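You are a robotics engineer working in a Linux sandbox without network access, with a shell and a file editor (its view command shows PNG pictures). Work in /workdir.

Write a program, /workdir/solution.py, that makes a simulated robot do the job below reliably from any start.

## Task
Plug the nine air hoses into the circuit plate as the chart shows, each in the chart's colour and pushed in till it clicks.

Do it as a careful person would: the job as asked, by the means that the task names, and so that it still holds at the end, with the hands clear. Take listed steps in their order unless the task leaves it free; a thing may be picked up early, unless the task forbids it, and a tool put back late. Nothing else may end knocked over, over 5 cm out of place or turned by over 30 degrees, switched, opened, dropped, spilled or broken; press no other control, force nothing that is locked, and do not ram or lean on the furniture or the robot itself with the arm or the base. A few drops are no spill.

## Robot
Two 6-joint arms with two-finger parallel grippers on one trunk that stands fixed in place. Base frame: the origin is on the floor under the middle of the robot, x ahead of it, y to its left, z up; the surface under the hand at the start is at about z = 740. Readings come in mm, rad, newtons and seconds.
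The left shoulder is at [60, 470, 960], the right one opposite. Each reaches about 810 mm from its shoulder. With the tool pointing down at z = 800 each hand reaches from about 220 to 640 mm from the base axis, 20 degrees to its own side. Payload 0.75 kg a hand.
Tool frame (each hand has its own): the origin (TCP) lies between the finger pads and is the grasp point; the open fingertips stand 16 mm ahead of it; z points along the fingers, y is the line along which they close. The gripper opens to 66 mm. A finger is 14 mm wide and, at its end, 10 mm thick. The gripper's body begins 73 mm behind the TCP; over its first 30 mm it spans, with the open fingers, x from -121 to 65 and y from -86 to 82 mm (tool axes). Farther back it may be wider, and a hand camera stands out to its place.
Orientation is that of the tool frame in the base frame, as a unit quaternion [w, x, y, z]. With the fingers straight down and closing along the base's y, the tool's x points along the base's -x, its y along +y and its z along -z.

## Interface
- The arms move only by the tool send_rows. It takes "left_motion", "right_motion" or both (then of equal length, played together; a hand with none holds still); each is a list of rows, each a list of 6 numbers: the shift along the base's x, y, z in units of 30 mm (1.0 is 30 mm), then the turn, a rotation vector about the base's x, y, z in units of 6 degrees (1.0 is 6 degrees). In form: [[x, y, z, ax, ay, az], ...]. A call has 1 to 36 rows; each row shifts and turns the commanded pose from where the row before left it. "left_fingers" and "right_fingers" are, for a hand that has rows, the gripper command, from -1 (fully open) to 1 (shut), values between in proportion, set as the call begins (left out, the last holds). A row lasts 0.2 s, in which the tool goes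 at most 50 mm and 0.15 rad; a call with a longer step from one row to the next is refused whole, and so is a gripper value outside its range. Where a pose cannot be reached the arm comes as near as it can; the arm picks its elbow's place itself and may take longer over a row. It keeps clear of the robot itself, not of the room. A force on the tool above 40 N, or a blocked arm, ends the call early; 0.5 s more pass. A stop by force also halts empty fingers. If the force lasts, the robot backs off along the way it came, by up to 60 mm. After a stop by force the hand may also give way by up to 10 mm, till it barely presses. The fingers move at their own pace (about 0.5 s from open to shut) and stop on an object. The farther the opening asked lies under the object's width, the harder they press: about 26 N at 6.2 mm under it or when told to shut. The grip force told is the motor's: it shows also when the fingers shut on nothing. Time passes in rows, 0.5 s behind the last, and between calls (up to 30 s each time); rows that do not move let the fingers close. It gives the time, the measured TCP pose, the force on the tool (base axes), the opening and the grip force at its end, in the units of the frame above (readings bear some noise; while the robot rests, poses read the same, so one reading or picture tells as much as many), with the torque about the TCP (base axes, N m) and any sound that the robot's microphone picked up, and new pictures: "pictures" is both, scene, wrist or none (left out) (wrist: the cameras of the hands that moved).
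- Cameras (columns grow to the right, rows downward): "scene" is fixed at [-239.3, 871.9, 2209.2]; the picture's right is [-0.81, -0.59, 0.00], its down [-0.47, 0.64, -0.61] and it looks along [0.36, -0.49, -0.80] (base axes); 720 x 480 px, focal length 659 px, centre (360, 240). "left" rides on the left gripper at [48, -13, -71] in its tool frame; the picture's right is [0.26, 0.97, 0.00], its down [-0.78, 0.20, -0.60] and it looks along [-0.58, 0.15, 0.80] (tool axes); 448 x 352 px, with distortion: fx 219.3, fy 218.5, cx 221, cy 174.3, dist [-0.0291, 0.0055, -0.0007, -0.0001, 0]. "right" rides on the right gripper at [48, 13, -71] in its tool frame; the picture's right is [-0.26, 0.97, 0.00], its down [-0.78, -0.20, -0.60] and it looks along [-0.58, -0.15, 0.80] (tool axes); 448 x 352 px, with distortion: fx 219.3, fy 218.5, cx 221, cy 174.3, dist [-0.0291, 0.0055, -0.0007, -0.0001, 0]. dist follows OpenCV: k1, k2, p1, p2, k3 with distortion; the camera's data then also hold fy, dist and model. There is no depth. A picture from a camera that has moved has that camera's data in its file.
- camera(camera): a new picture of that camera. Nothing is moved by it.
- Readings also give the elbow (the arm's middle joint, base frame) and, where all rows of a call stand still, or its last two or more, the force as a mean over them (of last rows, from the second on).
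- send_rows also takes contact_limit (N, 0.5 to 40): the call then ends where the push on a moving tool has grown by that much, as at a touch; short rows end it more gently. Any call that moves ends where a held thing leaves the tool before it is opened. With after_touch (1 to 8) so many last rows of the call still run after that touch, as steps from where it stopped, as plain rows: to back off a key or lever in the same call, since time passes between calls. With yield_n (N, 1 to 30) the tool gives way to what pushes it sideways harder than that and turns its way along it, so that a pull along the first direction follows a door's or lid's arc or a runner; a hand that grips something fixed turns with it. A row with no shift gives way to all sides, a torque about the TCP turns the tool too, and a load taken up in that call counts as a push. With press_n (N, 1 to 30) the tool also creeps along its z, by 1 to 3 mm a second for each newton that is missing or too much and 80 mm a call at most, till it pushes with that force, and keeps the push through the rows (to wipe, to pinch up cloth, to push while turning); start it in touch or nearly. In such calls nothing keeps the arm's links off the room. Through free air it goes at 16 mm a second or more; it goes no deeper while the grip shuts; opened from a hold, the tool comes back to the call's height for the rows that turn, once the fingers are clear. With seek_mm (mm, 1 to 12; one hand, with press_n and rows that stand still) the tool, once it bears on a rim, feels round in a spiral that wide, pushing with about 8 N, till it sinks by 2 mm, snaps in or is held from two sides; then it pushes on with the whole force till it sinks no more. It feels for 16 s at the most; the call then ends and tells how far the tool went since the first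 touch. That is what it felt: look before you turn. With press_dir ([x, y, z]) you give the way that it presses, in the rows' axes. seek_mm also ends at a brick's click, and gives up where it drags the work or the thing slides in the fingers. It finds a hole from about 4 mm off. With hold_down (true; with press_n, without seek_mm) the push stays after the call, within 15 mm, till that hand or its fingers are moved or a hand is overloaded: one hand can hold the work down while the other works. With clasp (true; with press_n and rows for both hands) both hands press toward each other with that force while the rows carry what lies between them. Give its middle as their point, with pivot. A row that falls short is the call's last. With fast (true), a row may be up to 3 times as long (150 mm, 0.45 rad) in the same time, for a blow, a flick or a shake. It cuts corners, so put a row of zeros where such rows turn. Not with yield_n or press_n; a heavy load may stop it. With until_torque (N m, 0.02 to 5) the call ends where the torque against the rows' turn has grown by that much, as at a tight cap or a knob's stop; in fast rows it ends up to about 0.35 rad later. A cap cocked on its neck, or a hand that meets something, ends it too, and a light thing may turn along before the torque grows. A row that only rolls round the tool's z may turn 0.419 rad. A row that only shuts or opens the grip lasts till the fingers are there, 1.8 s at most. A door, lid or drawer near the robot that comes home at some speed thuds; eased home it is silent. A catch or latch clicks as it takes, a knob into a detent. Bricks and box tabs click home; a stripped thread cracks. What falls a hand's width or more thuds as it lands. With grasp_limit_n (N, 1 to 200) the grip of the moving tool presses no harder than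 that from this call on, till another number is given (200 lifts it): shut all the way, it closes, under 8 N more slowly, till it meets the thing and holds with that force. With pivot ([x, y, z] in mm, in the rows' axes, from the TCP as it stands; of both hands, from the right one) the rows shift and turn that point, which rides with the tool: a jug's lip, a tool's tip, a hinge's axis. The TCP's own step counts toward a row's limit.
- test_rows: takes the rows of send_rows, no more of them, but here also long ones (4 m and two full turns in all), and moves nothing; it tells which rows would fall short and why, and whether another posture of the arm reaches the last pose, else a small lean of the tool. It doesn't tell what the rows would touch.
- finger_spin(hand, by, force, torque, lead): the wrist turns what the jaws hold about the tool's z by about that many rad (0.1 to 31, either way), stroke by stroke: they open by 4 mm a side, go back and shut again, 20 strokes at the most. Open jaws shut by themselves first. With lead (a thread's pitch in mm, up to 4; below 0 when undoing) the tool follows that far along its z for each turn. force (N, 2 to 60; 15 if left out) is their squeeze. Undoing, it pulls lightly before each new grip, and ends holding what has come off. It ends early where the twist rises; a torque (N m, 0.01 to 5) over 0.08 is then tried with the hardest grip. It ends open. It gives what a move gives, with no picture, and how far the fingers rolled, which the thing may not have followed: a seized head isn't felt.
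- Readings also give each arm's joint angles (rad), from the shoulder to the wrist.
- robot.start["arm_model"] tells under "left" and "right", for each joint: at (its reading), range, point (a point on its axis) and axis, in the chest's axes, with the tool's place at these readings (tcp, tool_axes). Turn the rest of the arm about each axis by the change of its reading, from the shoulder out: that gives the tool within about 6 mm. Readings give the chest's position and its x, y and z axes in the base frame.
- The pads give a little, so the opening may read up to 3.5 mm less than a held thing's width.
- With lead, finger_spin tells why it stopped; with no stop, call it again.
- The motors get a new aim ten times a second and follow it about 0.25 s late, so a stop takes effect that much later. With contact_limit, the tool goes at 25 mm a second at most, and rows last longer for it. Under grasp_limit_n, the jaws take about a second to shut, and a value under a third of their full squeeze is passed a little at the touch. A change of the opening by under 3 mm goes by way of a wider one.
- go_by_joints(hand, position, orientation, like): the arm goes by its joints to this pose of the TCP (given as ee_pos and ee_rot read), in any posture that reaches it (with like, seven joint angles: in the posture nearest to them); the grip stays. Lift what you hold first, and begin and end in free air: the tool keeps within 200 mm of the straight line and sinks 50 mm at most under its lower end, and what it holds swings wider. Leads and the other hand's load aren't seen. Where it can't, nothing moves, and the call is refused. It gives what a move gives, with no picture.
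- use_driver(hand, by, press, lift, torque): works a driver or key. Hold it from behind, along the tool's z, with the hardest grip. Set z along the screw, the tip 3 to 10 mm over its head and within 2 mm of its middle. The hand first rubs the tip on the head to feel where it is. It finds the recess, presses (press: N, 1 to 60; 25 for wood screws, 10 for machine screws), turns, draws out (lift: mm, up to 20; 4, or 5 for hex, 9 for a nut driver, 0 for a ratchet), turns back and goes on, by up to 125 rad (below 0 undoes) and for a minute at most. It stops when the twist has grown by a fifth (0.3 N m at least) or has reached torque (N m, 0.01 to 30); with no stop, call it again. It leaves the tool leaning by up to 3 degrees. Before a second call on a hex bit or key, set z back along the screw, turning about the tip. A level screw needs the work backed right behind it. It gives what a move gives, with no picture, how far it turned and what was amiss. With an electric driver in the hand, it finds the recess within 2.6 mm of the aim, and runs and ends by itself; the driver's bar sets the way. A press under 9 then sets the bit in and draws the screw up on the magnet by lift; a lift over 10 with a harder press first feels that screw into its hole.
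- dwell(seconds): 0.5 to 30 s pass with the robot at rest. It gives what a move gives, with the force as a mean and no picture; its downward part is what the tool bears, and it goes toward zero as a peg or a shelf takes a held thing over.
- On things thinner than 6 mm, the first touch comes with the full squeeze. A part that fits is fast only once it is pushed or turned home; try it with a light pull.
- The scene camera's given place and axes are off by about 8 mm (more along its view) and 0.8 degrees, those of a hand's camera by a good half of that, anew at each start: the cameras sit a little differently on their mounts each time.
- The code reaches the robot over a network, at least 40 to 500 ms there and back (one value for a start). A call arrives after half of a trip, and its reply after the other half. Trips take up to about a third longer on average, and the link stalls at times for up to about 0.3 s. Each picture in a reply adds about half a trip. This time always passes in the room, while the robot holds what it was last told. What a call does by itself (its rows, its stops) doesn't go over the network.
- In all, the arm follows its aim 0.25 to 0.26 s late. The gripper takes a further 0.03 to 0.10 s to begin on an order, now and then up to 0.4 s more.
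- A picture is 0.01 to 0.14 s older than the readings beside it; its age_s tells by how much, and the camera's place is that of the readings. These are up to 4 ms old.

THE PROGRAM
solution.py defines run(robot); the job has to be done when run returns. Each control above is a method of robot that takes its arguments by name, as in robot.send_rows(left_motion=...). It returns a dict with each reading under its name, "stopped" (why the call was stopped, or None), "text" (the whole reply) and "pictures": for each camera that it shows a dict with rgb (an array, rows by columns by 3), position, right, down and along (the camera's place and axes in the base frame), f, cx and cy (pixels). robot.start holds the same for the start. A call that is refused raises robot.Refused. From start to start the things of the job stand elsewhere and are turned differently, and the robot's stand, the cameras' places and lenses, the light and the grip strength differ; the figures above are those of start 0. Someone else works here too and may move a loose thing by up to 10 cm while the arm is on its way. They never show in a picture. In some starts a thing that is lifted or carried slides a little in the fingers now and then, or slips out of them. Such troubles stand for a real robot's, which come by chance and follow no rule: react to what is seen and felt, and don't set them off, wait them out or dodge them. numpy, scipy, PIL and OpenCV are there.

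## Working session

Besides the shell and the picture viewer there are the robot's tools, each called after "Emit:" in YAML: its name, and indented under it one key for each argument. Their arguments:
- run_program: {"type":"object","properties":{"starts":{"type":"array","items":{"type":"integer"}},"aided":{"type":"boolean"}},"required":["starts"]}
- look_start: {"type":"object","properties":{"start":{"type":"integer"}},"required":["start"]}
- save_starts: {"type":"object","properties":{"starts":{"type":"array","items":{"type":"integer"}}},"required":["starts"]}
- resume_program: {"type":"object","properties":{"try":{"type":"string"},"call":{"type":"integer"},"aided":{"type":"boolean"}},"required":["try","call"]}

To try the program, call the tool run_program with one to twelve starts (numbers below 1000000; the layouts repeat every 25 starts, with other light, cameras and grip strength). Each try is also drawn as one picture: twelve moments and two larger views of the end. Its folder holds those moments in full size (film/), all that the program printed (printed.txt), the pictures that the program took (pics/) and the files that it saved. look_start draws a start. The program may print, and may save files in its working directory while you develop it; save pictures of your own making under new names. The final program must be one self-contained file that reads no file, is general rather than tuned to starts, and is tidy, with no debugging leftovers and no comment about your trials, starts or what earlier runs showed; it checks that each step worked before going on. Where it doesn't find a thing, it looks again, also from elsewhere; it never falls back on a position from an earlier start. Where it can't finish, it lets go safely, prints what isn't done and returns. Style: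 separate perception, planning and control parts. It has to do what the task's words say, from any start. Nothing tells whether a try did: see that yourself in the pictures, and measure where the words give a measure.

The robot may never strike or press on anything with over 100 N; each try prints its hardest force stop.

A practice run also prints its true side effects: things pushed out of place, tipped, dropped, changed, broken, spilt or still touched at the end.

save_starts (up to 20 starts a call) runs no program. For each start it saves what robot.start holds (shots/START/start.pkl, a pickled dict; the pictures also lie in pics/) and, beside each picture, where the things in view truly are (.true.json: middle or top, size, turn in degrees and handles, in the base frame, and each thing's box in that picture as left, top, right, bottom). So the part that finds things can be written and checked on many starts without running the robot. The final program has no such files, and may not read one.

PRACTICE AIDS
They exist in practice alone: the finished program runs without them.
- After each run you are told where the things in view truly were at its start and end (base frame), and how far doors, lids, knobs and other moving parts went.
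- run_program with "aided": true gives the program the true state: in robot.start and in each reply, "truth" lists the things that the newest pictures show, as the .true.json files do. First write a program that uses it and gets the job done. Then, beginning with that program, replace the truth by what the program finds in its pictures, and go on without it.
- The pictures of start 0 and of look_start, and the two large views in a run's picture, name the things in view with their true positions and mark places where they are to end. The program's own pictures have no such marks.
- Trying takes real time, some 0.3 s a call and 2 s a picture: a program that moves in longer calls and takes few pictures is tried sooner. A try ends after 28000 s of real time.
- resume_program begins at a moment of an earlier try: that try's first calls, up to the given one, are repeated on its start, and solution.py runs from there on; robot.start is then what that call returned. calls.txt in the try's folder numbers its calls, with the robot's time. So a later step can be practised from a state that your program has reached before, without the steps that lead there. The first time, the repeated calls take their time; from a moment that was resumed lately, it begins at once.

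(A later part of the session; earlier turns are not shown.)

```bash
cd /workdir; cat src/d_plan.py
```

```text
# =============================================================================
# Planning: postures, obstacles and routes
# =============================================================================

FULL_OPENING = 66.0
PICK_OPENING = 28.0
RELEASE_OPENING = 26.0
HOLDING = 2 * BARREL_RADIUS


class Trouble(Exception):
    """A step did not work out."""


def shortfall(value, wanted):
    return np.maximum(wanted - value, 0.0) ** 2


def cheapest(options, further=lambda option: 0.0):
    """The best of (cost, option) pairs; further(option) is a cost on top, worked out only where it matters."""
    best = (np.inf, None)
    for cost, option in sorted(options, key=lambda pair: pair[0]):
        if cost > best[0] - 0.7:
            break
        best = min(best, (cost + further(option), option), key=lambda pair: pair[0])
    return best


def chosen(pair, purpose):
    if pair[1] is None:
        raise Trouble(f'no way found to {purpose}')
    return pair[1]


def strain(q, precise=False):
    """The cost of a posture near the arm's limits; precise work also needs a bent wrist."""
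    return (150 * shortfall(q[2], 0.7) + 2000 * shortfall(JOINT_HIGH[1] - q[1], 0.17) + 0.3 * abs(q[3])
            + 40 * np.sum(shortfall(-np.abs(q[[3, 5]]), -2.4)) + precise * 300 * shortfall(abs(q[4]), 0.3))


def postures_near(hand, pose):
    """The postures for a pose, drawn towards the shoulder as far as is needed to reach it easily."""
    homeward = unit(np.r_[(SHOULDER[hand] - pose.p)[:2], 0])
    for distance in range(0, 400, 10):
        options = [q for q in postures(hand, pose.shifted(homeward * distance)) if q[2] > 0.45]
        if options:
            return options
    raise Trouble(f'the {hand} arm cannot reach {pose.p.round()}')


def posture_near(hand, pose, like=None):
    return min(postures_near(hand, pose), key=lambda q: strain(q) if like is None else norm(q - like))


def shifted_posture(hand, q, shift):
    """The posture like q that has the hand shifted, as far as the arm reaches."""
    return posture_near(hand, forward(hand, q).shifted(shift), q)


def straight_path(hand, start, goal, count=12):
    """Postures along the straight way from the posture `start` to the pose `goal`."""
    origin = forward(hand, start)
    step, path = origin.step_to(goal), [start]
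    for share in np.arange(1, count + 1) / count:
        q = nearest_posture(hand, origin.moved(step * share), path[-1], 0.0)
        if q is None or np.abs(q - path[-1]).max() > 1.5:
            return [start, posture_near(hand, goal, start)]
        path.append(q)
    return path


def along(path, share):
    """The posture a share of the way along a list of postures."""
    place = share * (len(path) - 1)
    index = min(int(place), len(path) - 2)
    return path[index] + (place - index) * (path[index + 1] - path[index])


@lru_cache(None)
def hand_shape(hand, opening, padding=0.0):
    """Boxes (middles and half sizes) that cover a hand, and points on their edges, in its tool frame."""
    camera = -13 * SIDE[hand]
    boxes = [[(-27, -86, -112), (22, 86, -76)], [(30, camera - 16, -98), (62, camera + 16, -72)],
             [(-121, -28, -140), (-60, 28, -105)], [(-60, -38, -235), (38, 38, -105)]]
    for sign in (1, -1):
        for half, thickness, back, front in ((7, 10, -6, FINGERTIP), (17, 16, -28, -6), (28, 27, -76, -28)):
            inner, outer = sorted((sign * opening / 2, sign * (opening / 2 + thickness)))
            boxes.append([(-half, inner, back), (half, outer, front)])
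    middles, halves = np.mean(boxes, axis=1), np.diff(boxes, axis=1)[:, 0] / 2
    halves[:4] += padding
    edges = np.array([s for s in itertools.product((-1, 0, 1), repeat=3) if s.count(0) < 2])
    return middles, halves, (middles[:, None] + halves[:, None] * edges).reshape(-1, 3)


def gaps_to_hand(hand, pose, opening, points, padding=0.0):
    """Signed distances from points to a hand."""
    middles, halves, _ = hand_shape(hand, opening, padding)
    beyond = np.abs(pose.to_local(points)[:, None] - middles) - halves
    return (np.linalg.norm(np.maximum(beyond, 0), axis=2) + np.minimum(beyond.max(2), 0)).min(1)


def hand_points(hand, pose, opening, padding=0.0):
    return pose.to_world(hand_shape(hand, opening, padding)[2])


def clash(poses, openings):
    """The cost of the hands coming near each other; their bodies need more room than their fingers."""
    if norm(poses['left'].p - poses['right'].p) > 450:
        return 0.0
    gap = min(gaps_to_hand(hand, poses[hand], openings[hand],
                           hand_points(other, poses[other], openings[other], 8), 8).min() for hand, other in OTHER.items())
    return 0.5 * shortfall(gap, 8)


def tautness(length, plugs):
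    """The cost of stretching a hose between two plugs."""
    first, second = (plug.point(-BARREL_HALF - FERRULE_LENGTH - 15) for plug in plugs)
    return 0.3 * shortfall(length - norm(first - second), 50)


def hose_arch(first, second, length):
    """Points along a hose that rises from two upright plugs' tails."""
    t = np.linspace(0, 1, 17)[:, None]
    arches = [first + (second - first) * t * t * (3 - 2 * t) + UP * height * (4 * t * (1 - t)) ** 0.7
              for height in range(20, 130, 5)]
    return min(arches, key=lambda arch: abs(np.linalg.norm(np.diff(arch, axis=0), axis=1).sum() - length))


def plug_over(port, height):
    """An upright plug whose tip is `height` over a port's mouth."""
    return Plug(port + (height + PIN_LENGTH + BARREL_HALF) * UP, -UP)


def seated_plug(port):
    return plug_over(port, -PIN_LENGTH)


class Scene:
    """What the hands have to keep clear of: table, wall, chart, plate and the hoses plugged so far."""

    def __init__(self, plate, seated=()):
        self.plate = plate
        self.seated = set(seated)
        self.plugs = np.array([self.port(name) + height * UP for name in seated for height in (8, 19, 29)])
        self.hoses = np.array([point for colour, *ports in CHART if self.seated.issuperset(ports)
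                               for point in hose_arch(*(seated_plug(self.port(name)).tail for name in ports),
                                                      HOSE_LENGTH[colour])])

    def port(self, name):
        return self.plate.to_world(PORT_LAYOUT[PORT_NAMES.index(name)])

    def with_ports(self, *names):
        return Scene(self.plate, self.seated.union(names))

    def clearances(self, points):
        """How far points are over the table and the plate's fittings, and from the chart and the wall."""
        x, y, z = self.plate.to_local(points).T
        height = z + PORT_HEIGHT
        return np.array([height, np.max([z - 2, -100 - x, x - 185, np.abs(y) - 205], axis=0),
                         np.maximum((225 - x) * 0.87 + height * 0.5, np.abs(y) - 250), y + 555]).min(1)

    def crowding(self, hand, pose, opening):
        """The cost of a hand's nearness to all that."""
        cost = shortfall(self.clearances(hand_points(hand, pose, opening)), [-1, 4, 15, 5]) @ [2, 1, 0.5, 0.1]
        if len(self.plugs):
            cost += 0.5 * shortfall(gaps_to_hand(hand, pose, opening, self.plugs).reshape(-1, 3).min(1) - 7, 10).sum()
        if len(self.hoses):
            cost += 0.01 * shortfall(gaps_to_hand(hand, pose, opening, self.hoses), 15).sum()
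        return float(cost)

    def obstruction(self, plug):
        """The cost of a carried plug's nearness to all that."""
        points = np.array([plug.tip, plug.centre])
        cost = shortfall(self.clearances(points)[1], 12)
        for others, weight in ((self.plugs, 0.3), (self.hoses, 0.03)):
            if len(others):
                cost += weight * shortfall(np.linalg.norm(others[:, None] - points, axis=2).min(), 22)
        return float(cost)


def route(scene, starts, goals, openings, load):
    """Lists of postures that take the hands to `goals`, which gives each moving hand postures to choose from.

    load(poses) is the cost of what the hands hold.
    """
    def effort(paths):
        return sum(np.abs(np.diff(path, axis=0)).sum() + strain(path[-1]) for path in paths.values())

    def risk(paths):
        total = 0.0
        for share in np.linspace(0, 1, 20)[1:-1]:
            poses = {hand: forward(hand, along(paths[hand], share) if hand in paths else starts[hand]) for hand in HANDS}
            total += clash(poses, openings) + load(poses) + sum(
                scene.crowding(hand, poses[hand], openings[hand]) + 0.1 * shortfall(poses[hand].p[2], floors[hand])
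                for hand in paths)
        return total / 4

    def detour(hand, path, rise, retreat, shares):
        start, goal = (forward(hand, q) for q in path)
        vias = []
        for share in shares:
            q = along(path, share)
            pose = forward(hand, q)
            place = start.p + share * (goal.p - start.p) + rise * UP + retreat * unit(SHOULDER[hand] - pose.p)
            try:
                vias.append(posture_near(hand, Pose(place, pose.R), q))
            except Trouble:
                vias.append(q)
        return [path[0], *vias, path[1]]

    floors = {hand: min(forward(hand, starts[hand]).p[2], forward(hand, goals[hand][0]).p[2]) - 5 for hand in goals}
    direct = [{hand: [starts[hand], q] for hand, q in zip(goals, choice)} for choice in itertools.product(*goals.values())]
    detours = [{hand: detour(hand, path, rise, retreat, shares) for hand, path in paths.items()}
               for paths in sorted(direct, key=effort)[:2] for shares in ((0.25, 0.75), (0.05, 0.95))
               for rise, retreat in ((0, 0), (50, 0), (110, 0), (0, 30), (50, 50))]
    return cheapest([(effort(paths), paths) for paths in direct + detours], risk)[1]


# =============================================================================
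# Planning: picking, handing over and plugging in
# =============================================================================

GRIP_ANGLE = np.radians(54)     # between the fingers and a held plug's pin
NECK = 40.0                     # how far behind a barrel's middle a helping hand holds the hose
HANDOVER_Z = 985.0              # of a hanging plug: over all plugged hoses
HANG_AHEAD = 72.0               # how far ahead of the holding hand the free plug hangs
# The stages in which a hand comes up to a hanging plug: how far back it is along its fingers, and on the level.
STAND_OFFS = ((90, 10), (18, 18), (0, 0))


def grip_at(centre, angle, ahead=0.0):
    """A plug as it sits between the fingers, in the tool's frame."""
    axis = np.array([np.sin(angle), 0, np.cos(angle)])
    return Plug(centre + ahead * axis, axis)


def grip_angle(grip):
    return float(np.arctan2(grip.axis[0], grip.axis[2]))


def table_grip(angle):
    """The grip on a lying plug that has the fingertips' lower corners on the table."""
    depth = FINGER_HALF * np.cos(angle) + FINGERTIP * np.sin(angle) - BARREL_RADIUS - 0.5
    return grip_at([0, 0, depth / np.sin(angle)], angle)


AIR_GRIP = grip_at([1.5, 0, 9.5], GRIP_ANGLE)
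NECK_GRIP = grip_at([0, 0, 5.0], GRIP_ANGLE, NECK)


def by_the_neck(grip):
    return grip.centre @ grip.axis > 0.8 * NECK


def free_length(colour, *grips):
    """A hose's length; held by the neck, it is like a shorter one held by the plug."""
    return HOSE_LENGTH[colour] - (NECK - 6) * sum(by_the_neck(grip) for grip in grips)


def fit_for_plugging(grip):
    """Whether the fingers hold the barrel well, and they and the camera stay clear of the port."""
    corner = np.array([FINGER_HALF, 0, FINGERTIP]) - grip.centre
    return abs(grip_angle(grip) - GRIP_ANGLE + 0.04) < 0.2 and -2 < corner @ grip.axis < BARREL_HALF - 1


def pose_around(plug, grip, azimuth):
    """The tool's pose that has `plug` at `grip` in its frame, with the fingers closing across `azimuth`."""
    def frame(axis, across):
        across = unit(across - (across @ axis) * axis)
        return np.column_stack([across[[1, 2, 0]] * axis[[2, 0, 1]] - across[[2, 0, 1]] * axis[[1, 2, 0]], across, axis])

    R = frame(plug.axis, about_z(azimuth)[:, 1]) @ frame(grip.axis, np.array([0, 1.0, 0])).T
    return Pose(plug.centre - R @ grip.centre, R)


def azimuths(hand, first, last, step):
    """Directions for a hand's fingers, given in degrees from straight ahead towards the other arm."""
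    return -SIDE[hand] * np.radians(np.arange(first, last + 1, step))


def places_round(place, radii, heights):
    return [place + radius * about_z(turn)[:, 0] + height * UP
            for radius in radii for turn in np.radians(np.arange(0, 360, 30)) for height in heights]


def rest_postures(scene, hand):
    return postures_near(hand, Pose([scene.plate.p[0] - 30, 330 * SIDE[hand], 1030], leaning(-0.3 * SIDE[hand], 0.2)))


def viewing_postures(hand, place, distance):
    """Postures in which the camera has a free view of a place, as much from above as the arm allows."""
    for tilt in np.radians([-20, 0, 15, 30, 45]):
        R = leaning(heading(place - SHOULDER[hand]) * max(tilt, 0) / 0.8, tilt)
        pose = Pose(place - R @ (np.array([48.0, 0, -71]) + distance * np.array([-0.34, 0, 0.94])), R)
        if any(q[2] > 0.6 for q in postures(hand, pose)):
            break
    return postures_near(hand, pose)


def plan_pick(scene, plugs, neighbours):
    """The easiest of some lying plugs to pick: cost and (plug, hand, grip, posture)."""
    options = []
    for plug, hand, angle in itertools.product(plugs, HANDS, (GRIP_ANGLE, GRIP_ANGLE + 0.09, np.pi / 2)):
        grip = table_grip(angle)
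        pose = pose_around(plug, grip, heading(-plug.axis))
        points = np.array([other.point(s) for other in neighbours if other is not plug for s in (-15, 0, 15)])
        hemmed = shortfall(gaps_to_hand(hand, pose, PICK_OPENING, points), 11).sum() if len(points) else 0
        cost = (scene.crowding(hand, pose, PICK_OPENING) + hemmed + 80 * (angle - GRIP_ANGLE)
                + 30 * (1 - plug.quality) + 2 * abs(heading(-plug.axis)))
        options += [(cost + strain(q, True), (plug, hand, grip, q)) for q in postures(hand, pose)]
    return cheapest(options)


def hanging_pose(length, grip, place, azimuth):
    """The pose of a hand that holds one end of a hose so that the other end's plug hangs near `place`."""
    R = leaning(azimuth, grip_angle(grip) - np.radians(38))
    return Pose(place - HANG_AHEAD * about_z(azimuth)[:, 0] + (length - 28) * UP, R)


def stand_off(pose, stage):
    fingers = pose.R[:, 2]
    return pose.shifted(-stage[0] * fingers - stage[1] * unit(fingers * [1, 1, 0]))


class Handover:
    """The holder's posture that lets a plug hang at `place`, and the way the other hand comes for it."""

    def __init__(self, holder, holding, place, grip, azimuth, taking):
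        self.holder, self.taker = holder, OTHER[holder]
        self.holding, self.place, self.grip, self.azimuth, self.taking = holding, place, grip, azimuth, taking

    def crowding(self, scene, hose=None):
        """The cost of the hands' nearness to each other, to the scene and to the points of their own hose."""
        held, taking = forward(self.holder, self.holding), forward(self.taker, self.taking)
        cost = scene.crowding(self.holder, held, HOLDING) + scene.obstruction(Plug(self.place, -UP))
        for stage in STAND_OFFS:
            pose = stand_off(taking, stage)
            cost += 0.5 * (scene.crowding(self.taker, pose, FULL_OPENING)
                           + clash({self.holder: held, self.taker: pose}, {self.holder: HOLDING, self.taker: FULL_OPENING}))
            if hose is not None:
                cost += 0.02 * shortfall(gaps_to_hand(self.taker, pose, FULL_OPENING, hose), 20).sum()
        return cost


def handovers(holder, hold, place, grip):
    """The handovers at one place with their cost in strain; hold(place, azimuth) is the holder's pose."""
    taker = OTHER[holder]
    holds = [(strain(q), azimuth, q) for azimuth in azimuths(holder, 25, 100, 15)
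             for q in postures(holder, hold(place, azimuth))]
    takes = [(2 * strain(q, True) + 40 * shortfall(abs(q[4]), 0.5) + 20 * shortfall(q[2], 1.0), azimuth, q)
             for azimuth in azimuths(taker, 25, 115, 15) for q in postures(taker, pose_around(Plug(place, -UP), grip, azimuth))]
    return [(a + b + 10 * shortfall(abs(azimuth - holding_azimuth), 2.4), Handover(holder, holding, place, grip, azimuth, taking))
            for a, holding_azimuth, holding in holds for b, azimuth, taking in takes]


def plan_handover(scene, colour, holder, held, grip, site):
    """Where, near `site`, to let a hose hang so that the other hand can take its free end with `grip`."""
    def hold(place, azimuth):
        return hanging_pose(free_length(colour, held), held, place, azimuth)

    places = [np.array([scene.plate.p[0] + x, y, HANDOVER_Z]) for x in (-20, 20, 60) for y in range(-200, 201, 40)]
    return cheapest([(cost + 0.02 * norm((place - site)[:2]), option) for place in places
                     for cost, option in handovers(holder, hold, place, grip)], lambda option: option.crowding(scene))


def plan_neck_handover(scene, colour, holder, name):
    """Where to hold the neck of a hose whose other end is in the port `name`, so that the other hand can take the plug."""
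    def hold(place, azimuth):
        return pose_around(Plug(place, -UP), NECK_GRIP, azimuth)

    def further(option):
        return option.crowding(scene, hose_arch(seated.tail, option.place + (NECK + 12) * UP, length)[:-2])

    seated, length = seated_plug(scene.port(name)), free_length(colour, NECK_GRIP)
    places = [(tautness(length, [seated, Plug(place + (NECK - 6) * UP, -UP)]) + scene.obstruction(Plug(place, -UP)), place)
              for place in places_round(seated.centre, (60, 80, 100), (28, 48, 68))]
    return cheapest([(base + cost, option) for base, place in places if base < 30
                     for cost, option in handovers(holder, hold, place, AIR_GRIP)], further)


class Way:
    """One hand's way down to a port with its plug, and back without it."""

    def __init__(self, scene, hand, name, grip, azimuth, seated):
        self.hand, self.name, self.grip, self.azimuth, self.seated = hand, name, grip, azimuth, seated
        self.port = scene.port(name)
        pose = forward(hand, seated)
        self.inward = [pose.shifted(rise * UP) for rise in (0, 45, 90)]
        self.outward = [pose.shifted(-back * pose.R[:, 2] + rise * UP)
                        for back, rise in ((0, 0), (30, 0), (60, 0), (60, 45), (60, 90))]

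    def over(self, height):
        """The posture that has the hand a height over where the plug is seated."""
        return shifted_posture(self.hand, self.seated, height * UP)

    def crowding(self, scene, after):
        """The cost of this way; `after` is the scene once the plug is in."""
        return (np.dot([scene.crowding(self.hand, pose, HOLDING) for pose in self.inward], [1, 0.5, 0.3])
                + 0.6 * sum((scene if index < 2 else after).crowding(self.hand, pose, RELEASE_OPENING)
                            for index, pose in enumerate(self.outward)))

    def clash(self, other):
        """The cost of the other hand being at a pose meanwhile."""
        openings = {self.hand: RELEASE_OPENING, OTHER[self.hand]: HOLDING}
        return sum(clash({self.hand: pose, OTHER[self.hand]: other}, openings)
                   for pose in (self.inward[1], self.outward[0], self.outward[3]))


def ways_to(scene, hand, name, grip):
    """A hand's ways to a port as (cost, way), the cheapest first."""
    ways, after = [], scene.with_ports(name)
    for azimuth in azimuths(hand, -20, 130, 7.5):
        pose = pose_around(seated_plug(scene.port(name)), grip, azimuth)
        q = min(postures(hand, pose), key=strain, default=None)
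        if q is not None:
            way = Way(scene, hand, name, grip, azimuth, q)
            ways.append((strain(q, True) + strain(way.over(25), True) + way.crowding(scene, after), way))
    return sorted(ways, key=lambda pair: pair[0])


def plan_first_plug(scene, colour, hand, ports, grips):
    """A hand's way to the first of two ports: cost and (way, the posture in which the other hand holds the hose)."""
    other, seated = OTHER[hand], seated_plug(scene.port(ports[0]))
    length, ways = free_length(colour, grips[other]), ways_to(scene, hand, ports[0], grips[hand])[:6]
    stand_in = AIR_GRIP if by_the_neck(grips[other]) else grips[other]
    waits = []
    for place in places_round(seated.centre, (70, 100, 130), (55, 85, 115)) if ways else []:
        cost = tautness(length, [seated, Plug(place, -UP)]) + 0.02 * norm((place - scene.port(ports[1]))[:2])
        if cost < 30:
            for azimuth in azimuths(other, 10, 110, 20):
                pose = pose_around(Plug(place, -UP), stand_in, azimuth)
                waits += [(cost + strain(q), q, pose) for q in postures(other, pose)]

    @lru_cache(None)
    def crowding(index):
        pose = waits[index][2]
        return sum(scene.crowding(other, pose.shifted(rise * UP), HOLDING)
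                   + scene.obstruction(grips[other].carried(pose.shifted(rise * UP))) for rise in (0, 50))

    def further(option):
        way, index = option
        return crowding(index) if crowding(index) > 60 else crowding(index) + way.clash(waits[index][2])

    cost, best = cheapest([(a + wait[0], (way, index)) for a, way in ways for index, wait in enumerate(waits)], further)
    return cost, best and (best[0], waits[best[1]][1])


def plan_roles(scene, colour, ports):
    """Which hand plugs in where: cost and the two (hand, port) in order. One hand may have to do both."""
    options = []
    for names, hands in itertools.product(itertools.permutations(ports), itertools.product(HANDS, repeat=2)):
        costs = [cheapest(ways_to(before, hand, name, AIR_GRIP))[0]
                 for before, hand, name in zip((scene, scene.with_ports(names[0])), hands, names)]
        options.append((sum(costs) + 12 * (hands[0] == hands[1]), (names, hands, costs[0])))

    def further(option):
        names, (hand, last), counted = option
        grips = {hand: AIR_GRIP, OTHER[hand]: NECK_GRIP if hand == last else AIR_GRIP}
        cost = plan_first_plug(scene, colour, hand, names, grips)[0] - counted
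        if hand == last:
            cost += plan_neck_handover(scene.with_ports(names[0]), colour, OTHER[hand], names[0])[0]
        return cost

    cost, best = cheapest(options, further)
    return cost, best and list(zip(best[1], best[0]))


class HoleSearch:
    """Where a port's hole probably is, from where the camera puts it, given where the pin has met the rim."""

    STEP = 0.5

    def __init__(self, azimuth):
        marks = np.arange(-6, 6.1, self.STEP)
        ahead, aside = np.meshgrid(marks, marks)
        self.offsets = np.stack([ahead, aside, 0 * ahead], -1) @ about_z(azimuth).T
        spread = (ahead / 1.3) ** 2 + (aside / 0.8) ** 2
        self.belief = np.exp(-spread / 2) + 0.03 * np.exp(-spread / 12)

    def best(self):
        chance = ndimage.gaussian_filter(self.belief, 1.0 / self.STEP)
        return self.offsets[np.unravel_index(chance.argmax(), chance.shape)]

    def missed(self, landing):
        distance = np.linalg.norm((self.offsets - landing)[..., :2], axis=-1)
        self.belief *= 1 - 0.95 / (1 + np.exp((distance - 1.8) / 0.3))
```

```bash
cd /workdir; cat src/e_control.py
```

```text
# =============================================================================
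# Control: moving the arms and taking pictures
# =============================================================================

ROW_UNITS = np.array([30.0] * 3 + [np.radians(6.0)] * 3)
ROWS_PER_CALL = 36
JOINT_STIFFNESS = 1000 * np.array([200.0, 250.0, 230.0, 120.0, 180.0, 15.0])    # N mm per rad


def finger_command(opening):
    return float(np.clip(1 - 2 * opening / FULL_OPENING, -1, 1))


class Play:
    """Predicts where the soft joints of an arm come to rest, relative to their command."""

    def __init__(self, hand):
        self.hand = hand
        self.learnt = np.zeros((2, 6))      # for falling and for rising joints

    def lag(self, q, direction):
        """Reading minus command; `direction` runs from -1 (falling) to 1 (rising) for each joint."""
        elbow, wrist, tool = arm_frames(self.hand, q)
        outward = unit(np.r_[(wrist - SHOULDER[self.hand])[:2], 0])
        lever = 0.6 * wrist + 0.4 * tool.p
        sag = np.array([0, 3.7e-5 * (lever - SHOULDER[self.hand]) @ outward,
                        2.7e-5 * (lever - elbow) @ outward, 0, 0, 0])
        friction = np.array([0.003, 0.004, 0.004, 0.003, 0.003, 0.002]) + 0.55 * np.abs(sag)
        rising = (direction + 1) / 2
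        return sag - direction * friction + (1 - rising) * self.learnt[0] + rising * self.learnt[1]

    def observe(self, q, direction, lag):
        surprise = np.clip(lag - self.lag(q, direction), -0.01, 0.01)
        self.learnt += 0.35 * surprise * np.array([direction <= -1, direction >= 1])


class Rig:
    """The robot, moved and read in true poses."""

    def __init__(self, robot):
        self.robot = robot
        self.readings = dict(robot.start)
        self.calibration = Calibration()
        self.play = {hand: Play(hand) for hand in HANDS}
        self.command = {hand: self.read_pose(hand) for hand in HANDS}
        self.openings = {hand: FULL_OPENING for hand in HANDS}
        self.sounds = ''

    # ---- readings ----

    def take_in(self, reply):
        self.readings.update(reply)
        self.sounds += ' ' + str(reply.get('heard', ''))
        return reply

    def heard(self, sound):
        """Whether a sound has been heard since this was last asked."""
        before, self.sounds = self.sounds, self.sounds.replace(sound, '')
        return before != self.sounds

    def joints(self, hand):
        return joint_angles(self.readings, hand)

    def posture(self, hand):
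        return self.joints(hand) + self.calibration.joint_errors(hand)

    def read_pose(self, hand):
        return Pose(self.readings[hand + '_ee_pos'], from_quaternion(self.readings[hand + '_ee_rot']))

    def pose(self, hand):
        return self.calibration.correction(hand, self.joints(hand)) @ self.read_pose(hand)

    def width(self, hand):
        return float(self.readings[hand + '_width'])

    def force(self, hand):
        return np.array(self.readings[hand + '_ft_force'], float)

    def look(self, hand):
        data = self.take_in(self.robot.camera(camera=hand))['pictures'][hand]
        picture = Picture(hand, data, self.joints(hand))
        picture.pose = self.calibration.camera_pose(picture)
        return picture

    # ---- motion ----

    def send(self, commands, openings=None, **options):
        """Play equally long lists of commanded poses, one list for each hand that takes part."""
        chains = {hand: [self.command[hand]] for hand in commands}
        for poses in zip(*commands.values()):
            steps = [chain[-1].step_to(pose) for chain, pose in zip(chains.values(), poses)]
            parts = 1 + int(max(max(norm(step[:3]) / 48, norm(step[3:]) / 0.145) for step in steps))
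            for chain, step in zip(chains.values(), steps):
                chain += [chain[-1].moved(step * (k + 1) / parts) for k in range(parts)]
        fingers = {hand + '_fingers': finger_command(opening) for hand, opening in (openings or {}).items()}
        self.openings.update(openings or {})
        while True:
            rows = {hand + '_motion': [(a.step_to(b) / ROW_UNITS).tolist() for a, b in zip(chain[:ROWS_PER_CALL], chain[1:])]
                    for hand, chain in chains.items()}
            reply = self.take_in(self.robot.send_rows(pictures='none', **rows, **fingers, **options))
            cut_short = reply['stopped'] or any('out of reach' in key for key in reply)
            chains = {hand: chain[ROWS_PER_CALL:] or chain[-1:] for hand, chain in chains.items()}
            for hand, chain in chains.items():
                self.command[hand] = self.read_pose(hand) if cut_short else chain[0]
            if cut_short or len(chain) == 1:
                return reply

    def home(self, hand, q):
        """Go to joint angles by an absolute command, so that the commanded pose is known."""
        pose = forward(hand, q)
        self.take_in(self.robot.go_by_joints(
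            hand=hand, position=pose.p.tolist(), orientation=to_quaternion(pose.R), like=np.insert(q, 2, 0).tolist()))
        self.command[hand] = pose

    def fingers(self, hand, opening, **options):
        return self.send({hand: [self.command[hand]] * 3}, {hand: opening}, **options)

    def wait(self, seconds):
        self.take_in(self.robot.dwell(seconds=seconds))

    def follow(self, paths, speed=150.0, openings=None, **options):
        """Move along paths, each a list of true joint angles, at up to `speed` mm/s."""
        grid = np.linspace(0, 1, 41)
        effort = np.zeros(len(grid) - 1)
        for hand, path in paths.items():
            qs = np.array([along(path, s) for s in grid])
            poses = [forward(hand, q) for q in qs]
            steps = np.array([a.step_to(b) for a, b in zip(poses, poses[1:])])
            effort = np.max([effort, np.linalg.norm(steps[:, :3], axis=1) / (0.2 * speed),
                             np.linalg.norm(steps[:, 3:], axis=1) / 0.11,
                             np.abs(np.diff(qs, axis=0)).max(1) / 0.2], axis=0)
        done = np.r_[0, np.cumsum(effort + 1e-6)]
        pace = np.minimum(1, np.minimum(*(np.arange(1, int(done[-1]) + 4)[::d] for d in (1, -1))) / 3)
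        marks = np.interp(np.cumsum(pace) / pace.sum() * done[-1], done, grid)
        commands, directions = {}, {}
        for hand, path in paths.items():
            errors = self.calibration.joint_errors(hand)
            qs = np.array([along(path, s) for s in np.r_[0, marks]]) - errors
            direction, commands[hand] = np.zeros(6), []
            slack = forward(hand, qs[0] - self.play[hand].lag(qs[0], direction)).step_to(self.command[hand])
            for before, q, share in zip(qs, qs[1:], np.linspace(1, 0, len(qs))[1:]):
                direction = np.clip(direction + (q - before) / 0.004, -1, 1)
                commands[hand].append(forward(hand, q - self.play[hand].lag(q, direction)).moved(slack * share ** 4))
            directions[hand] = direction
        reply = self.send(commands, openings, **options)
        if not reply['stopped']:
            for hand, direction in directions.items():
                self.play[hand].observe(self.joints(hand), direction, self.joints(hand) - self.commanded_joints(hand))
        return reply

    def glide(self, goals, **options):
        """Go to true poses along straight lines."""
        return self.follow({hand: straight_path(hand, self.posture(hand), goal) for hand, goal in goals.items()},
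                           **options)

    def joint_step(self, hand, step):
        """The joints' changes for a small step of the tool (shift and turn), and the direction of each."""
        weights = np.array([1.0] * 3 + [90.0] * 3)
        J = arm_jacobian(hand, self.joints(hand)) * weights[:, None]
        ease = np.diag([10.0, 10.0, 10.0, 25.0, 15.0, 15.0]) ** 2
        change = np.linalg.solve(J.T @ J + ease, J.T @ (step * weights))
        moving = np.abs(change) * np.linalg.norm(J, axis=0) > 0.35
        return change * moving, np.sign(change) * moving

    def nudge(self, hand, step):
        """Make a small step, allowing for the joints' play."""
        q, play = self.joints(hand), self.play[hand]
        change, direction = self.joint_step(hand, step)
        commanded = self.commanded_joints(hand)
        slack = np.clip((q - commanded - play.lag(q, direction)) * direction, 0, None)
        commanded += change + 0.85 * direction * slack
        stride = self.command[hand].step_to(forward(hand, commanded))
        rows = 2 + int(max(norm(stride[:3]) / 8, norm(stride[3:]) / 0.06))
        reply = self.send({hand: [self.command[hand].moved(stride * (k + 1) / rows) for k in range(rows)]})
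        if not reply['stopped']:
            moved = (self.joints(hand) - q) * direction > 0.0015
            play.observe(q, direction * moved, self.joints(hand) - commanded)
        return reply

    def exert(self, hand, shift, forces):
        """Command a small shift and, on top of it, what the soft joints need to exert one force after the other."""
        q = self.joints(hand)
        change, direction = self.joint_step(hand, np.r_[shift, 0, 0, 0])
        unloaded, levers = q + change - self.play[hand].lag(q, direction), arm_jacobian(hand, q)[:3]
        poses = [self.command[hand]]
        for force in forces:
            stride = poses[-1].step_to(forward(hand, unloaded + force @ levers / JOINT_STIFFNESS))
            rows = 2 + int(max(norm(stride[:3]) / 8, norm(stride[3:]) / 0.06))
            poses += [poses[-1].moved(stride * (k + 1) / rows) for k in range(rows)]
        return self.send({hand: poses[1:]})

    def commanded_joints(self, hand):
        q = self.joints(hand)
        J = arm_jacobian(hand, q) * np.array([1.0] * 3 + [200.0] * 3)[:, None]
        for _ in range(3):
            gap = forward(hand, q).step_to(self.command[hand]) * ([1.0] * 3 + [200.0] * 3)
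            q = q + np.linalg.solve(J.T @ J + 25 * np.eye(6), J.T @ gap)
        return q

    def settle(self, hand, goal, tolerance=1.0, tries=5):
        """Nudge the tool till it is within `tolerance` mm of `goal`; returns the distance left."""
        for _ in range(tries):
            step = self.pose(hand).step_to(goal)
            if norm(step[:3]) < tolerance and norm(step[3:]) < 0.03:
                break
            if self.nudge(hand, step)['stopped']:
                break
        return norm(goal.p - self.pose(hand).p)
```

```bash
cd /workdir; cat src/f_job.py; cat dev/x7.py dev/rec.py
```

```text
# =============================================================================
# Control: the skills
# =============================================================================

# Views of the plate for the left hand (mirrored for the right): place from the plate's origin, azimuth and tilt.
PLATE_VIEWS = [((-30, 90, 108), -20, 0), ((-10, 60, 98), -55, 10), ((0, 60, 68), -80, 45),
               ((-30, 30, 68), -15, 45), ((20, 150, 108), -95, 10)]
# Where to look for hoses on the table, from the plate's origin, for the left hand (mirrored for the right).
TABLE_VIEWS = [(-30, 345), (150, 345), (-60, 460), (130, 460), (-80, 250), (260, 330)]


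class Skills:
    """What the two hands can do with a hose. Every skill checks its result and raises Trouble if it fails."""

    def __init__(self, rig):
        self.rig = rig
        self.seated = set()                             # ports that have their plug
        self.grips = {hand: None for hand in HANDS}     # the plug that a hand holds, in its tool frame
        self.colour = None                              # of the hose in hand
        self.sighted = {}                               # for each colour, the view that last showed it
        self.random = np.random.default_rng(0)

    @property
    def scene(self):
        return Scene(self.rig.calibration.plate(), self.seated)

    def holders(self):
        """The hands that hold the hose, going by their openings."""
        for hand, grip in self.grips.items():
            if grip and not (1.5 < self.rig.width(hand) < 10 if by_the_neck(grip) else 9.5 < self.rig.width(hand) < 16):
                self.grips[hand] = None
        return [hand for hand in HANDS if self.grips[hand]]

    def require_hold(self, *hands):
        if not set(hands) <= set(self.holders()):
            raise Trouble('the hose is not in the fingers')

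    def anchors(self):
        """The ports in which the hose in hand is seated."""
        return [name for _, *ports in CHART if not self.seated.issuperset(ports) for name in ports if name in self.seated]

    # ---- moving about ----

    def travel(self, goals, speed=160.0, openings=None):
        """Take hands to one of their goal postures, clear of the scene and without stretching the hose."""
        rig, scene, holders = self.rig, self.scene, self.holders()
        fixed = [seated_plug(scene.port(name)) for name in self.anchors()]

        def load(poses):
            ends = fixed + [AIR_GRIP.carried(poses[hand]) for hand in holders]
            cost = sum(scene.obstruction(self.grips[hand].carried(poses[hand])) for hand in holders)
            if holders and len(ends) == 1:
                hanging = ends[0].point(-HANG_AHEAD)[:2], ends[0].centre[2] - HOSE_LENGTH[self.colour] + 28
                cost += scene.obstruction(Plug(np.r_[hanging], -UP))
            if holders and len(ends) == 2:
                cost += tautness(free_length(self.colour, *(self.grips[hand] for hand in holders)), ends)
            return cost

        widths = {hand: HOLDING if hand in holders else max(rig.openings[hand], (openings or {}).get(hand, 0))
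                  for hand in HANDS}
        paths = route(scene, {hand: rig.posture(hand) for hand in HANDS}, goals, widths, load)
        self.check(rig.follow(paths, min(speed, 120.0) if set(holders) & set(goals) else speed, openings))

    def glide(self, goals, speed=80.0, **options):
        self.check(self.rig.glide(goals, speed=speed, **options))

    @staticmethod
    def check(reply):
        if reply['stopped']:
            raise Trouble(f"a move was stopped: {reply['stopped']}")

    def rest(self, *hands):
        self.travel({hand: rest_postures(self.scene, hand) for hand in hands}, 200.0)

    # ---- looking ----

    def survey(self, hand):
        """Find the plate and calibrate an arm on its ports."""
        calibration, good = self.rig.calibration, 0
        for count, (place, azimuth, tilt) in enumerate(PLATE_VIEWS * 4):
            offset = np.multiply(place, [1, SIDE[hand], 1]) + (count >= 5) * self.random.uniform([-60, -60, 0], 60)
            pose = Pose(calibration.plate().p + offset, leaning(np.radians(azimuth) * SIDE[hand], np.radians(tilt)))
            self.travel({hand: postures_near(hand, pose)}, 200.0)
            picture = self.rig.look(hand)
            good += calibration.search(picture) if good < 2 else len(calibration.learn(picture, 8)) >= 3
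            if good == len(PLATE_VIEWS):
                calibration.refit()
                return self.rest(hand)
        raise Trouble(f'the {hand} camera does not find the plate')

    def find_hose(self):
        """Look over the table till a plug that can be picked is in view."""
        views = [(hand, view) for view in TABLE_VIEWS for hand in HANDS[::-1]]
        options = []
        for hand, (x, y) in sorted(views, key=lambda view: view != self.sighted.get(self.colour)):
            place = np.r_[self.scene.plate.p[:2] + [x, y * SIDE[hand]], TABLE_Z]
            self.travel({hand: viewing_postures(hand, place, 235)}, 200.0, {hand: FULL_OPENING})
            picture = self.rig.look(hand)
            plugs = {colour: lying_plugs(picture, colour) for colour in TINTS}
            self.sighted.update({colour: (hand, (x, y)) for colour in plugs if plugs[colour] and colour not in self.sighted})
            options.append(plan_pick(self.scene, plugs[self.colour], sum(plugs.values(), [])))
            if cheapest(options)[0] < 15 * len(options):
                break
        return chosen(cheapest(options), f'pick a {self.colour} hose')

    def inspect_grip(self, hand, picture=None):
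        """Measure anew how the plug sits in the fingers."""
        picture = picture or self.rig.look(hand)
        grip = held_plug(picture, self.colour, self.rig.pose(hand), self.grips[hand])
        self.grips[hand] = grip
        return grip

    # ---- taking hold and letting go ----

    def close(self, hand, grip):
        self.rig.fingers(hand, 0)
        self.grips[hand] = grip
        if hand not in self.holders():
            self.rig.fingers(hand, RELEASE_OPENING)
            return False
        if not by_the_neck(grip):
            self.inspect_grip(hand)
        return True

    def pick(self):
        """Pick a hose off the table by one plug and lift it till it hangs."""
        rig = self.rig
        plug, hand, grip, q = self.find_hose()
        if rig.pose(OTHER[hand]).p[2] < 1000:
            self.rest(OTHER[hand])
        self.travel({hand: [shifted_posture(hand, q, 50 * UP)]}, openings={hand: PICK_OPENING})
        for height in (14, 5):
            seen = [(norm(other.centre - plug.centre), other) for other in lying_plugs(rig.look(hand), self.colour)]
            distance, other = cheapest(seen)
            if distance > 20 or other.axis @ plug.axis < 0.8:
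                self.glide({hand: rig.pose(hand).shifted(50 * UP)})
                raise Trouble('the plug is not where it was')
            plug = other
            goal = pose_around(plug, grip, heading(-plug.axis))
            if height > 10:
                self.glide({hand: goal.shifted(height * UP)}, 60.0)
            else:
                rig.settle(hand, goal.shifted(height * UP), 1.5, 2)
        rig.settle(hand, goal, 1.2, 2)
        held = self.close(hand, plug.carried(rig.pose(hand).inverse()))
        self.glide({hand: goal.shifted(70 * UP - 25 * plug.axis)})
        if not held:
            raise Trouble('the fingers missed the plug')
        place = np.r_[plug.point(-60 - HANG_AHEAD)[:2], HANDOVER_Z]
        pose = hanging_pose(HOSE_LENGTH[self.colour], self.grips[hand], place, heading(-plug.axis))
        self.check(rig.follow({hand: [rig.posture(hand), posture_near(hand, pose, rig.posture(hand))]}, 120.0))
        self.require_hold(hand)

    def hand_over(self, handover):
        """Let the free plug hang where planned and take hold of it with the other hand."""
        rig, taker, azimuth = self.rig, handover.taker, handover.azimuth
        self.travel({handover.holder: [handover.holding]})
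        plug, pictures = Plug(handover.place, -UP), []
        for stage in STAND_OFFS:
            goal = stand_off(pose_around(plug, handover.grip, azimuth), stage)
            if pictures:
                self.glide({taker: goal})
            else:
                self.travel({taker: [posture_near(taker, goal, handover.taking)]}, openings={taker: FULL_OPENING})
            self.require_hold(handover.holder)
            pictures.append(rig.look(taker))
            miss, seen = cheapest([(norm(other.centre - plug.centre), other)
                                   for other in hanging_plugs(pictures[-1], self.colour)])
            note('hanging', miss, seen and P(seen))
            if miss > (75 if len(pictures) == 1 else 25):
                self.withdraw(taker)
                raise Trouble('the hanging plug is not in view')
            plug = seen
        rig.settle(taker, pose_around(plug, handover.grip, azimuth), 1.5, 3)
        if not self.close(taker, plug.carried(rig.pose(taker).inverse())):
            self.withdraw(taker)
            raise Trouble('the fingers missed the hanging plug')
        if by_the_neck(self.grips[handover.holder]) and self.anchors():
            self.let_go(handover.holder)
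        else:
            self.glide({handover.holder: rig.pose(handover.holder).shifted(-45 * UP)})

    def withdraw(self, hand):
        """Draw the empty fingers back and go out of the way."""
        pose = self.rig.pose(hand)
        self.glide({hand: pose.shifted(-60 * pose.R[:, 2])})
        self.rest(hand)

    def let_go(self, hand, opening=RELEASE_OPENING):
        self.rig.fingers(hand, opening)
        self.grips[hand] = None
        self.withdraw(hand)

    def pass_on(self, hand, site):
        """With both hands on the hose, leave it hanging from the other one."""
        holder = OTHER[hand]
        handover = chosen(plan_handover(self.scene, self.colour, holder, self.grips[holder], self.grips[hand], site),
                          'pass the hose on')
        self.travel({hand: [handover.taking], holder: [shifted_posture(holder, handover.holding, -40 * UP)]})
        self.require_hold(holder)
        self.let_go(hand, FULL_OPENING)

    # ---- plugging in ----

    def bring_first(self, hand, ports):
        """Bring a hand's plug over the first port, and the other end near it."""
        other = OTHER[hand]
        way, waiting = chosen(plan_first_plug(self.scene, self.colour, hand, ports, self.grips), f'reach {ports[0]}')
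        self.travel({hand: [way.over(100)], other: [shifted_posture(other, waiting, 55 * UP)]})
        self.require_hold(hand, other)
        self.glide({hand: forward(hand, way.over(45)), other: forward(other, waiting)})
        return way

    def bring_second(self, hand, name):
        way = chosen(cheapest(ways_to(self.scene, hand, name, self.grips[hand])), f'reach {name}')
        self.travel({hand: [way.over(60)]}, 90.0)
        return way

    def tip(self, hand):
        return self.rig.pose(hand).to_world(self.grips[hand].tip)

    def plug_in(self, way):
        """Guide the plug to its port by the camera, feel for the hole and push till it clicks."""
        rig, hand, port, search = self.rig, way.hand, way.port, HoleSearch(way.azimuth)

        def aim(height):
            return pose_around(plug_over(port + search.best(), height), self.grips[hand], way.azimuth)

        for attempt in range(9):
            if attempt % 3 == 0:
                self.glide({hand: aim(18)}, 60.0)
                self.require_hold(hand)
                picture = rig.look(hand)
                if not fit_for_plugging(self.inspect_grip(hand, picture)):
                    raise Trouble('the plug has shifted in the fingers')
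                port, _ = rig.calibration.port_as_seen(picture, way.name, self.seated)
                note('held', P(self.grips[hand]), 'port', _, port - way.port)
            for height in (9, 4):
                self.check(rig.nudge(hand, rig.pose(hand).step_to(aim(height))))
            note('above', (self.tip(hand) - port) @ about_z(way.azimuth), 'for', search.best() @ about_z(way.azimuth))
            rig.heard('snap')
            rig.exert(hand, aim(-1.5).p - rig.pose(hand).p, [-2 * UP])
            landing = self.tip(hand) - port
            note('landing', landing @ about_z(way.azimuth))
            if self.push_home(hand, port):
                note('SEATED', way.name, hand, attempt, landing @ about_z(way.azimuth), (self.tip(hand) - port) @ about_z(way.azimuth))
                self.seated.add(way.name)
                rig.exert(hand, 0 * UP, [0 * UP])
                return
            search.missed(landing)
            self.draw_out(hand, port)
        raise Trouble(f'the plug does not click into {way.name}')

    def work(self, hand, shift, force, stuck):
        """Push or pull a plug along its pin; a stuck one is rocked to and fro meanwhile."""
        outward = unit((self.tip(hand) - SHOULDER[hand]) * [1, 1, 0])
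        self.rig.exert(hand, shift * UP, [force * UP + sway * outward for sway in ((-6, 6, 0) if stuck else (0,))])
        self.require_hold(hand)

    def push_home(self, hand, port):
        """Push ever harder while the pin sinks into the port. True at the click, False if it bears on the rim."""
        stuck = False
        for force in (5, 8, 11, 13, 15, 17, 17):
            before, rocked = self.tip(hand)[2], stuck
            self.work(hand, -2.0, -force, stuck)
            offset = self.tip(hand) - port
            note('push', force, offset)
            if self.rig.heard('snap'):
                return True
            stuck = before - self.tip(hand)[2] < 0.7
            if rocked and stuck and offset[2] > -2.5 or offset[2] < -PIN_LENGTH - 4 or norm(offset[:2]) > 7:
                break
        return False

    def draw_out(self, hand, port):
        """Lift a plug that has not clicked clear of its port."""
        for force in (3, 6, 9, 12, 12):
            self.work(hand, 6.0 if force == 3 else 3.0, force, force > 6)
            if self.tip(hand)[2] > port[2] + 4:
                return
        raise Trouble('the plug is stuck in its port')


# =============================================================================
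# Control: the job
# =============================================================================

class Job:
    """Works through the chart, choosing each step from what the hands hold and which ports are done."""

    def __init__(self, robot):
        self.skills = Skills(Rig(robot))
        self.roles = {}

    def prepare(self):
        skills = self.skills
        for hand in HANDS:
            skills.rig.home(hand, min(rest_postures(skills.scene, hand), key=strain))
        for hand in HANDS:
            skills.survey(hand)

    def step(self, colour, ports):
        """Do the next thing for one hose."""
        skills = self.skills
        skills.colour, scene, grips, holders = colour, skills.scene, skills.grips, skills.holders()
        site = (scene.port(ports[0]) + scene.port(ports[1])) / 2
        free = [name for name in ports if name not in skills.seated]
        if len(free) == 1:
            if not holders:
                raise Trouble('lost')
            hand = holders[0]
            if by_the_neck(grips[hand]):
                skills.hand_over(chosen(plan_neck_handover(scene, colour, hand, skills.anchors()[0]), 'take the plug'))
            else:
                skills.plug_in(skills.bring_second(hand, free[0]))
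                skills.let_go(hand)
            return
        if ports not in self.roles:
            self.roles[ports] = chosen(plan_roles(scene, colour, ports), f'reach {ports[0]} and {ports[1]}')
        (first, name), (second, last) = self.roles[ports]
        wanted = {hand: AIR_GRIP if hand in (first, second) else NECK_GRIP for hand in HANDS}
        amiss = [hand for hand in holders
                 if not (by_the_neck(grips[hand]) if wanted[hand] is NECK_GRIP else fit_for_plugging(grips[hand]))]
        if not holders:
            skills.pick()
        elif len(holders) == 1:
            hand = holders[0]
            skills.hand_over(chosen(plan_handover(scene, colour, hand, grips[hand], wanted[OTHER[hand]], site), 'hand over'))
        elif amiss:
            skills.pass_on(amiss[0], site)
        else:
            skills.plug_in(skills.bring_first(first, (name, last)))
            skills.let_go(first)
E6=np.array([1,1,1,57,57,57])
def P(pl): return f'{pl.centre.round(1)} ax{pl.axis.round(2)*1} q{pl.quality:.2f} ang {np.degrees(np.arctan2(pl.axis[0],pl.axis[2])):.1f}'
def _wrap(cls,name,after=None):
    f=getattr(cls,name)
    def g(self,*a,**k):
        note('>>',name,*[x for x in a if isinstance(x,(str,tuple))]); r=f(self,*a,**k)
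        if after: after(self,a,r)
        return r
    setattr(cls,name,g)
for _n in ('survey','pick','hand_over','let_go','pass_on','bring_first','bring_second','plug_in'): _wrap(Skills,_n)
_wrap(Skills,'close',lambda s,a,r: note('expected',P(a[1]),'got',r and P(s.grips[a[0]])))
_wrap(Skills,'find_hose',lambda s,a,r: note(P(r[0]),r[1],np.degrees(grip_angle(r[2]))))
_wrap(Rig,'settle',lambda s,a,r: note('left',s.pose(a[0]).step_to(a[1])*E6))
def save(job,name):
    sk=job.skills; checkpoint(sk.rig,name,state={k:v for k,v in sk.__dict__.items() if k not in('rig','random')},roles=job.roles)
def reload(robot,path):
    d=restore(path); job=Job(robot); job.skills.rig=d['rig']; job.skills.__dict__.update(d['state']); job.roles=d['roles']; return job
def go(robot):
    if RESUME: job=reload(robot,RESUME)
    else: job=Job(robot); job.prepare()
    troubles=0
    for colour,*ports in CHART[:NH]:
        while not job.skills.seated.issuperset(ports):
            save(job,str(REC.n))
            try: job.step(colour,tuple(ports))
            except Trouble as e:
                note('TROUBLE',e); print('TROUBLE',REC.n,e); troubles+=1
                if troubles>=MAXT: return
    save(job,str(REC.n)); print('done')
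def run(robot): harness(go,robot)

# ---------------- development only ----------------
import pickle, traceback, time, copy
np.set_printoptions(precision=2, suppress=True, linewidth=200)
D=np.radians
class Rec:
    def __init__(s,robot): s.r=robot; s.start=robot.start; s.Refused=robot.Refused; s.n=0; s.f=open('log.txt','w'); s.pics=[]; s.moves=[]; s.t0=time.time(); s.last=dict(robot.start)
    def __getattr__(s,name):
        def call(**k):
            o=getattr(s.r,name)(**k); s.n+=1; s.last.update(o)
            ex={a:b for a,b in o.items() if a not in('stopped','text','t','pictures','truth','chest position','chest axes','stops so far') and not a.startswith(('left_','right_')) and 'joints allow' not in a}
            if name=='camera': s.f.write(f'{s.n} camera {k}\n')
            else:
                hs=[h for h in HANDS if h+'_motion' in k or k.get('hand')==h]
                s.f.write(f"{s.n} {name} t={o.get('t')} "+' '.join(f"{h} n={len(k.get(h+'_motion',[]))} p={o[h+'_ee_pos']} F={o[h+'_ft_force']} w={o[h+'_width']}" for h in hs)+f" {({a:b for a,b in k.items() if not a.endswith('motion') and a!='pictures'}) or ''} {(o.get('stopped') or '')[:110]} {({a:b for a,b in ex.items() if not a.startswith('stopped')}) or ''}\n")
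            s.f.flush(); return o
        return call
def note(*a):
    REC.f.write('   # '+' '.join(str(x.round(2) if isinstance(x,np.ndarray) else round(x,2) if isinstance(x,float) else x) for x in a)+'\n'); REC.f.flush()
_look=Rig.look
def _look2(self,hand):
    p=_look(self,hand); REC.pics.append((REC.n,p,{h:self.pose(h) for h in HANDS})); return p
Rig.look=_look2
_send=Rig.send
def _send2(self,commands,*a,**k):
    o=_send(self,commands,*a,**k)
    for h in commands: REC.moves.append((REC.n,h,commands[h][-1],{x:y for x,y in o.items() if x.startswith(h) or x=='stopped'},k))
    return o
Rig.send=_send2
def plain(o):
    if isinstance(o,Picture): return {'__cls':'Picture',**{k:plain(v) for k,v in o.__dict__.items() if k not in('colours','brightness','brass','_purity')},'_purity':{}}
    if type(o).__name__ in globals() and hasattr(o,'__dict__') and not isinstance(o,(Rec,np.ndarray)): return {'__cls':type(o).__name__,**{k:plain(v) for k,v in o.__dict__.items() if k not in('robot','rig')}}
    if isinstance(o,dict): return {k:plain(v) for k,v in o.items()}
    if isinstance(o,(list,tuple)): return type(o)(plain(v) for v in o)
    return o
def unplain(o):
    if isinstance(o,dict):
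        d={k:unplain(v) for k,v in o.items() if k!='__cls'}
        if '__cls' not in o: return d
        x=object.__new__(globals()[o['__cls']]); x.__dict__.update(d); return x
    if isinstance(o,(list,tuple)): return type(o)(unplain(v) for v in o)
    return o
def checkpoint(rig,name,**extra):
    note('CHECKPOINT',name,REC.n); pickle.dump(plain(dict(rig=rig,**extra)),open(f'cp_{name}.pkl','wb'))
def restore(path):
    d=unplain(pickle.load(open('/workdir/runs/'+path,'rb'))); d['rig'].robot=REC; return d
def harness(fn,robot):
    global REC
    REC=Rec(robot)
    try: fn(REC)
    except Exception: note(traceback.format_exc()); print(traceback.format_exc()[-600:])
    finally:
        pickle.dump(plain(REC.pics),open('pics.pkl','wb')); pickle.dump(plain(REC.moves),open('moves.pkl','wb')); note('real',time.time()-REC.t0)
```

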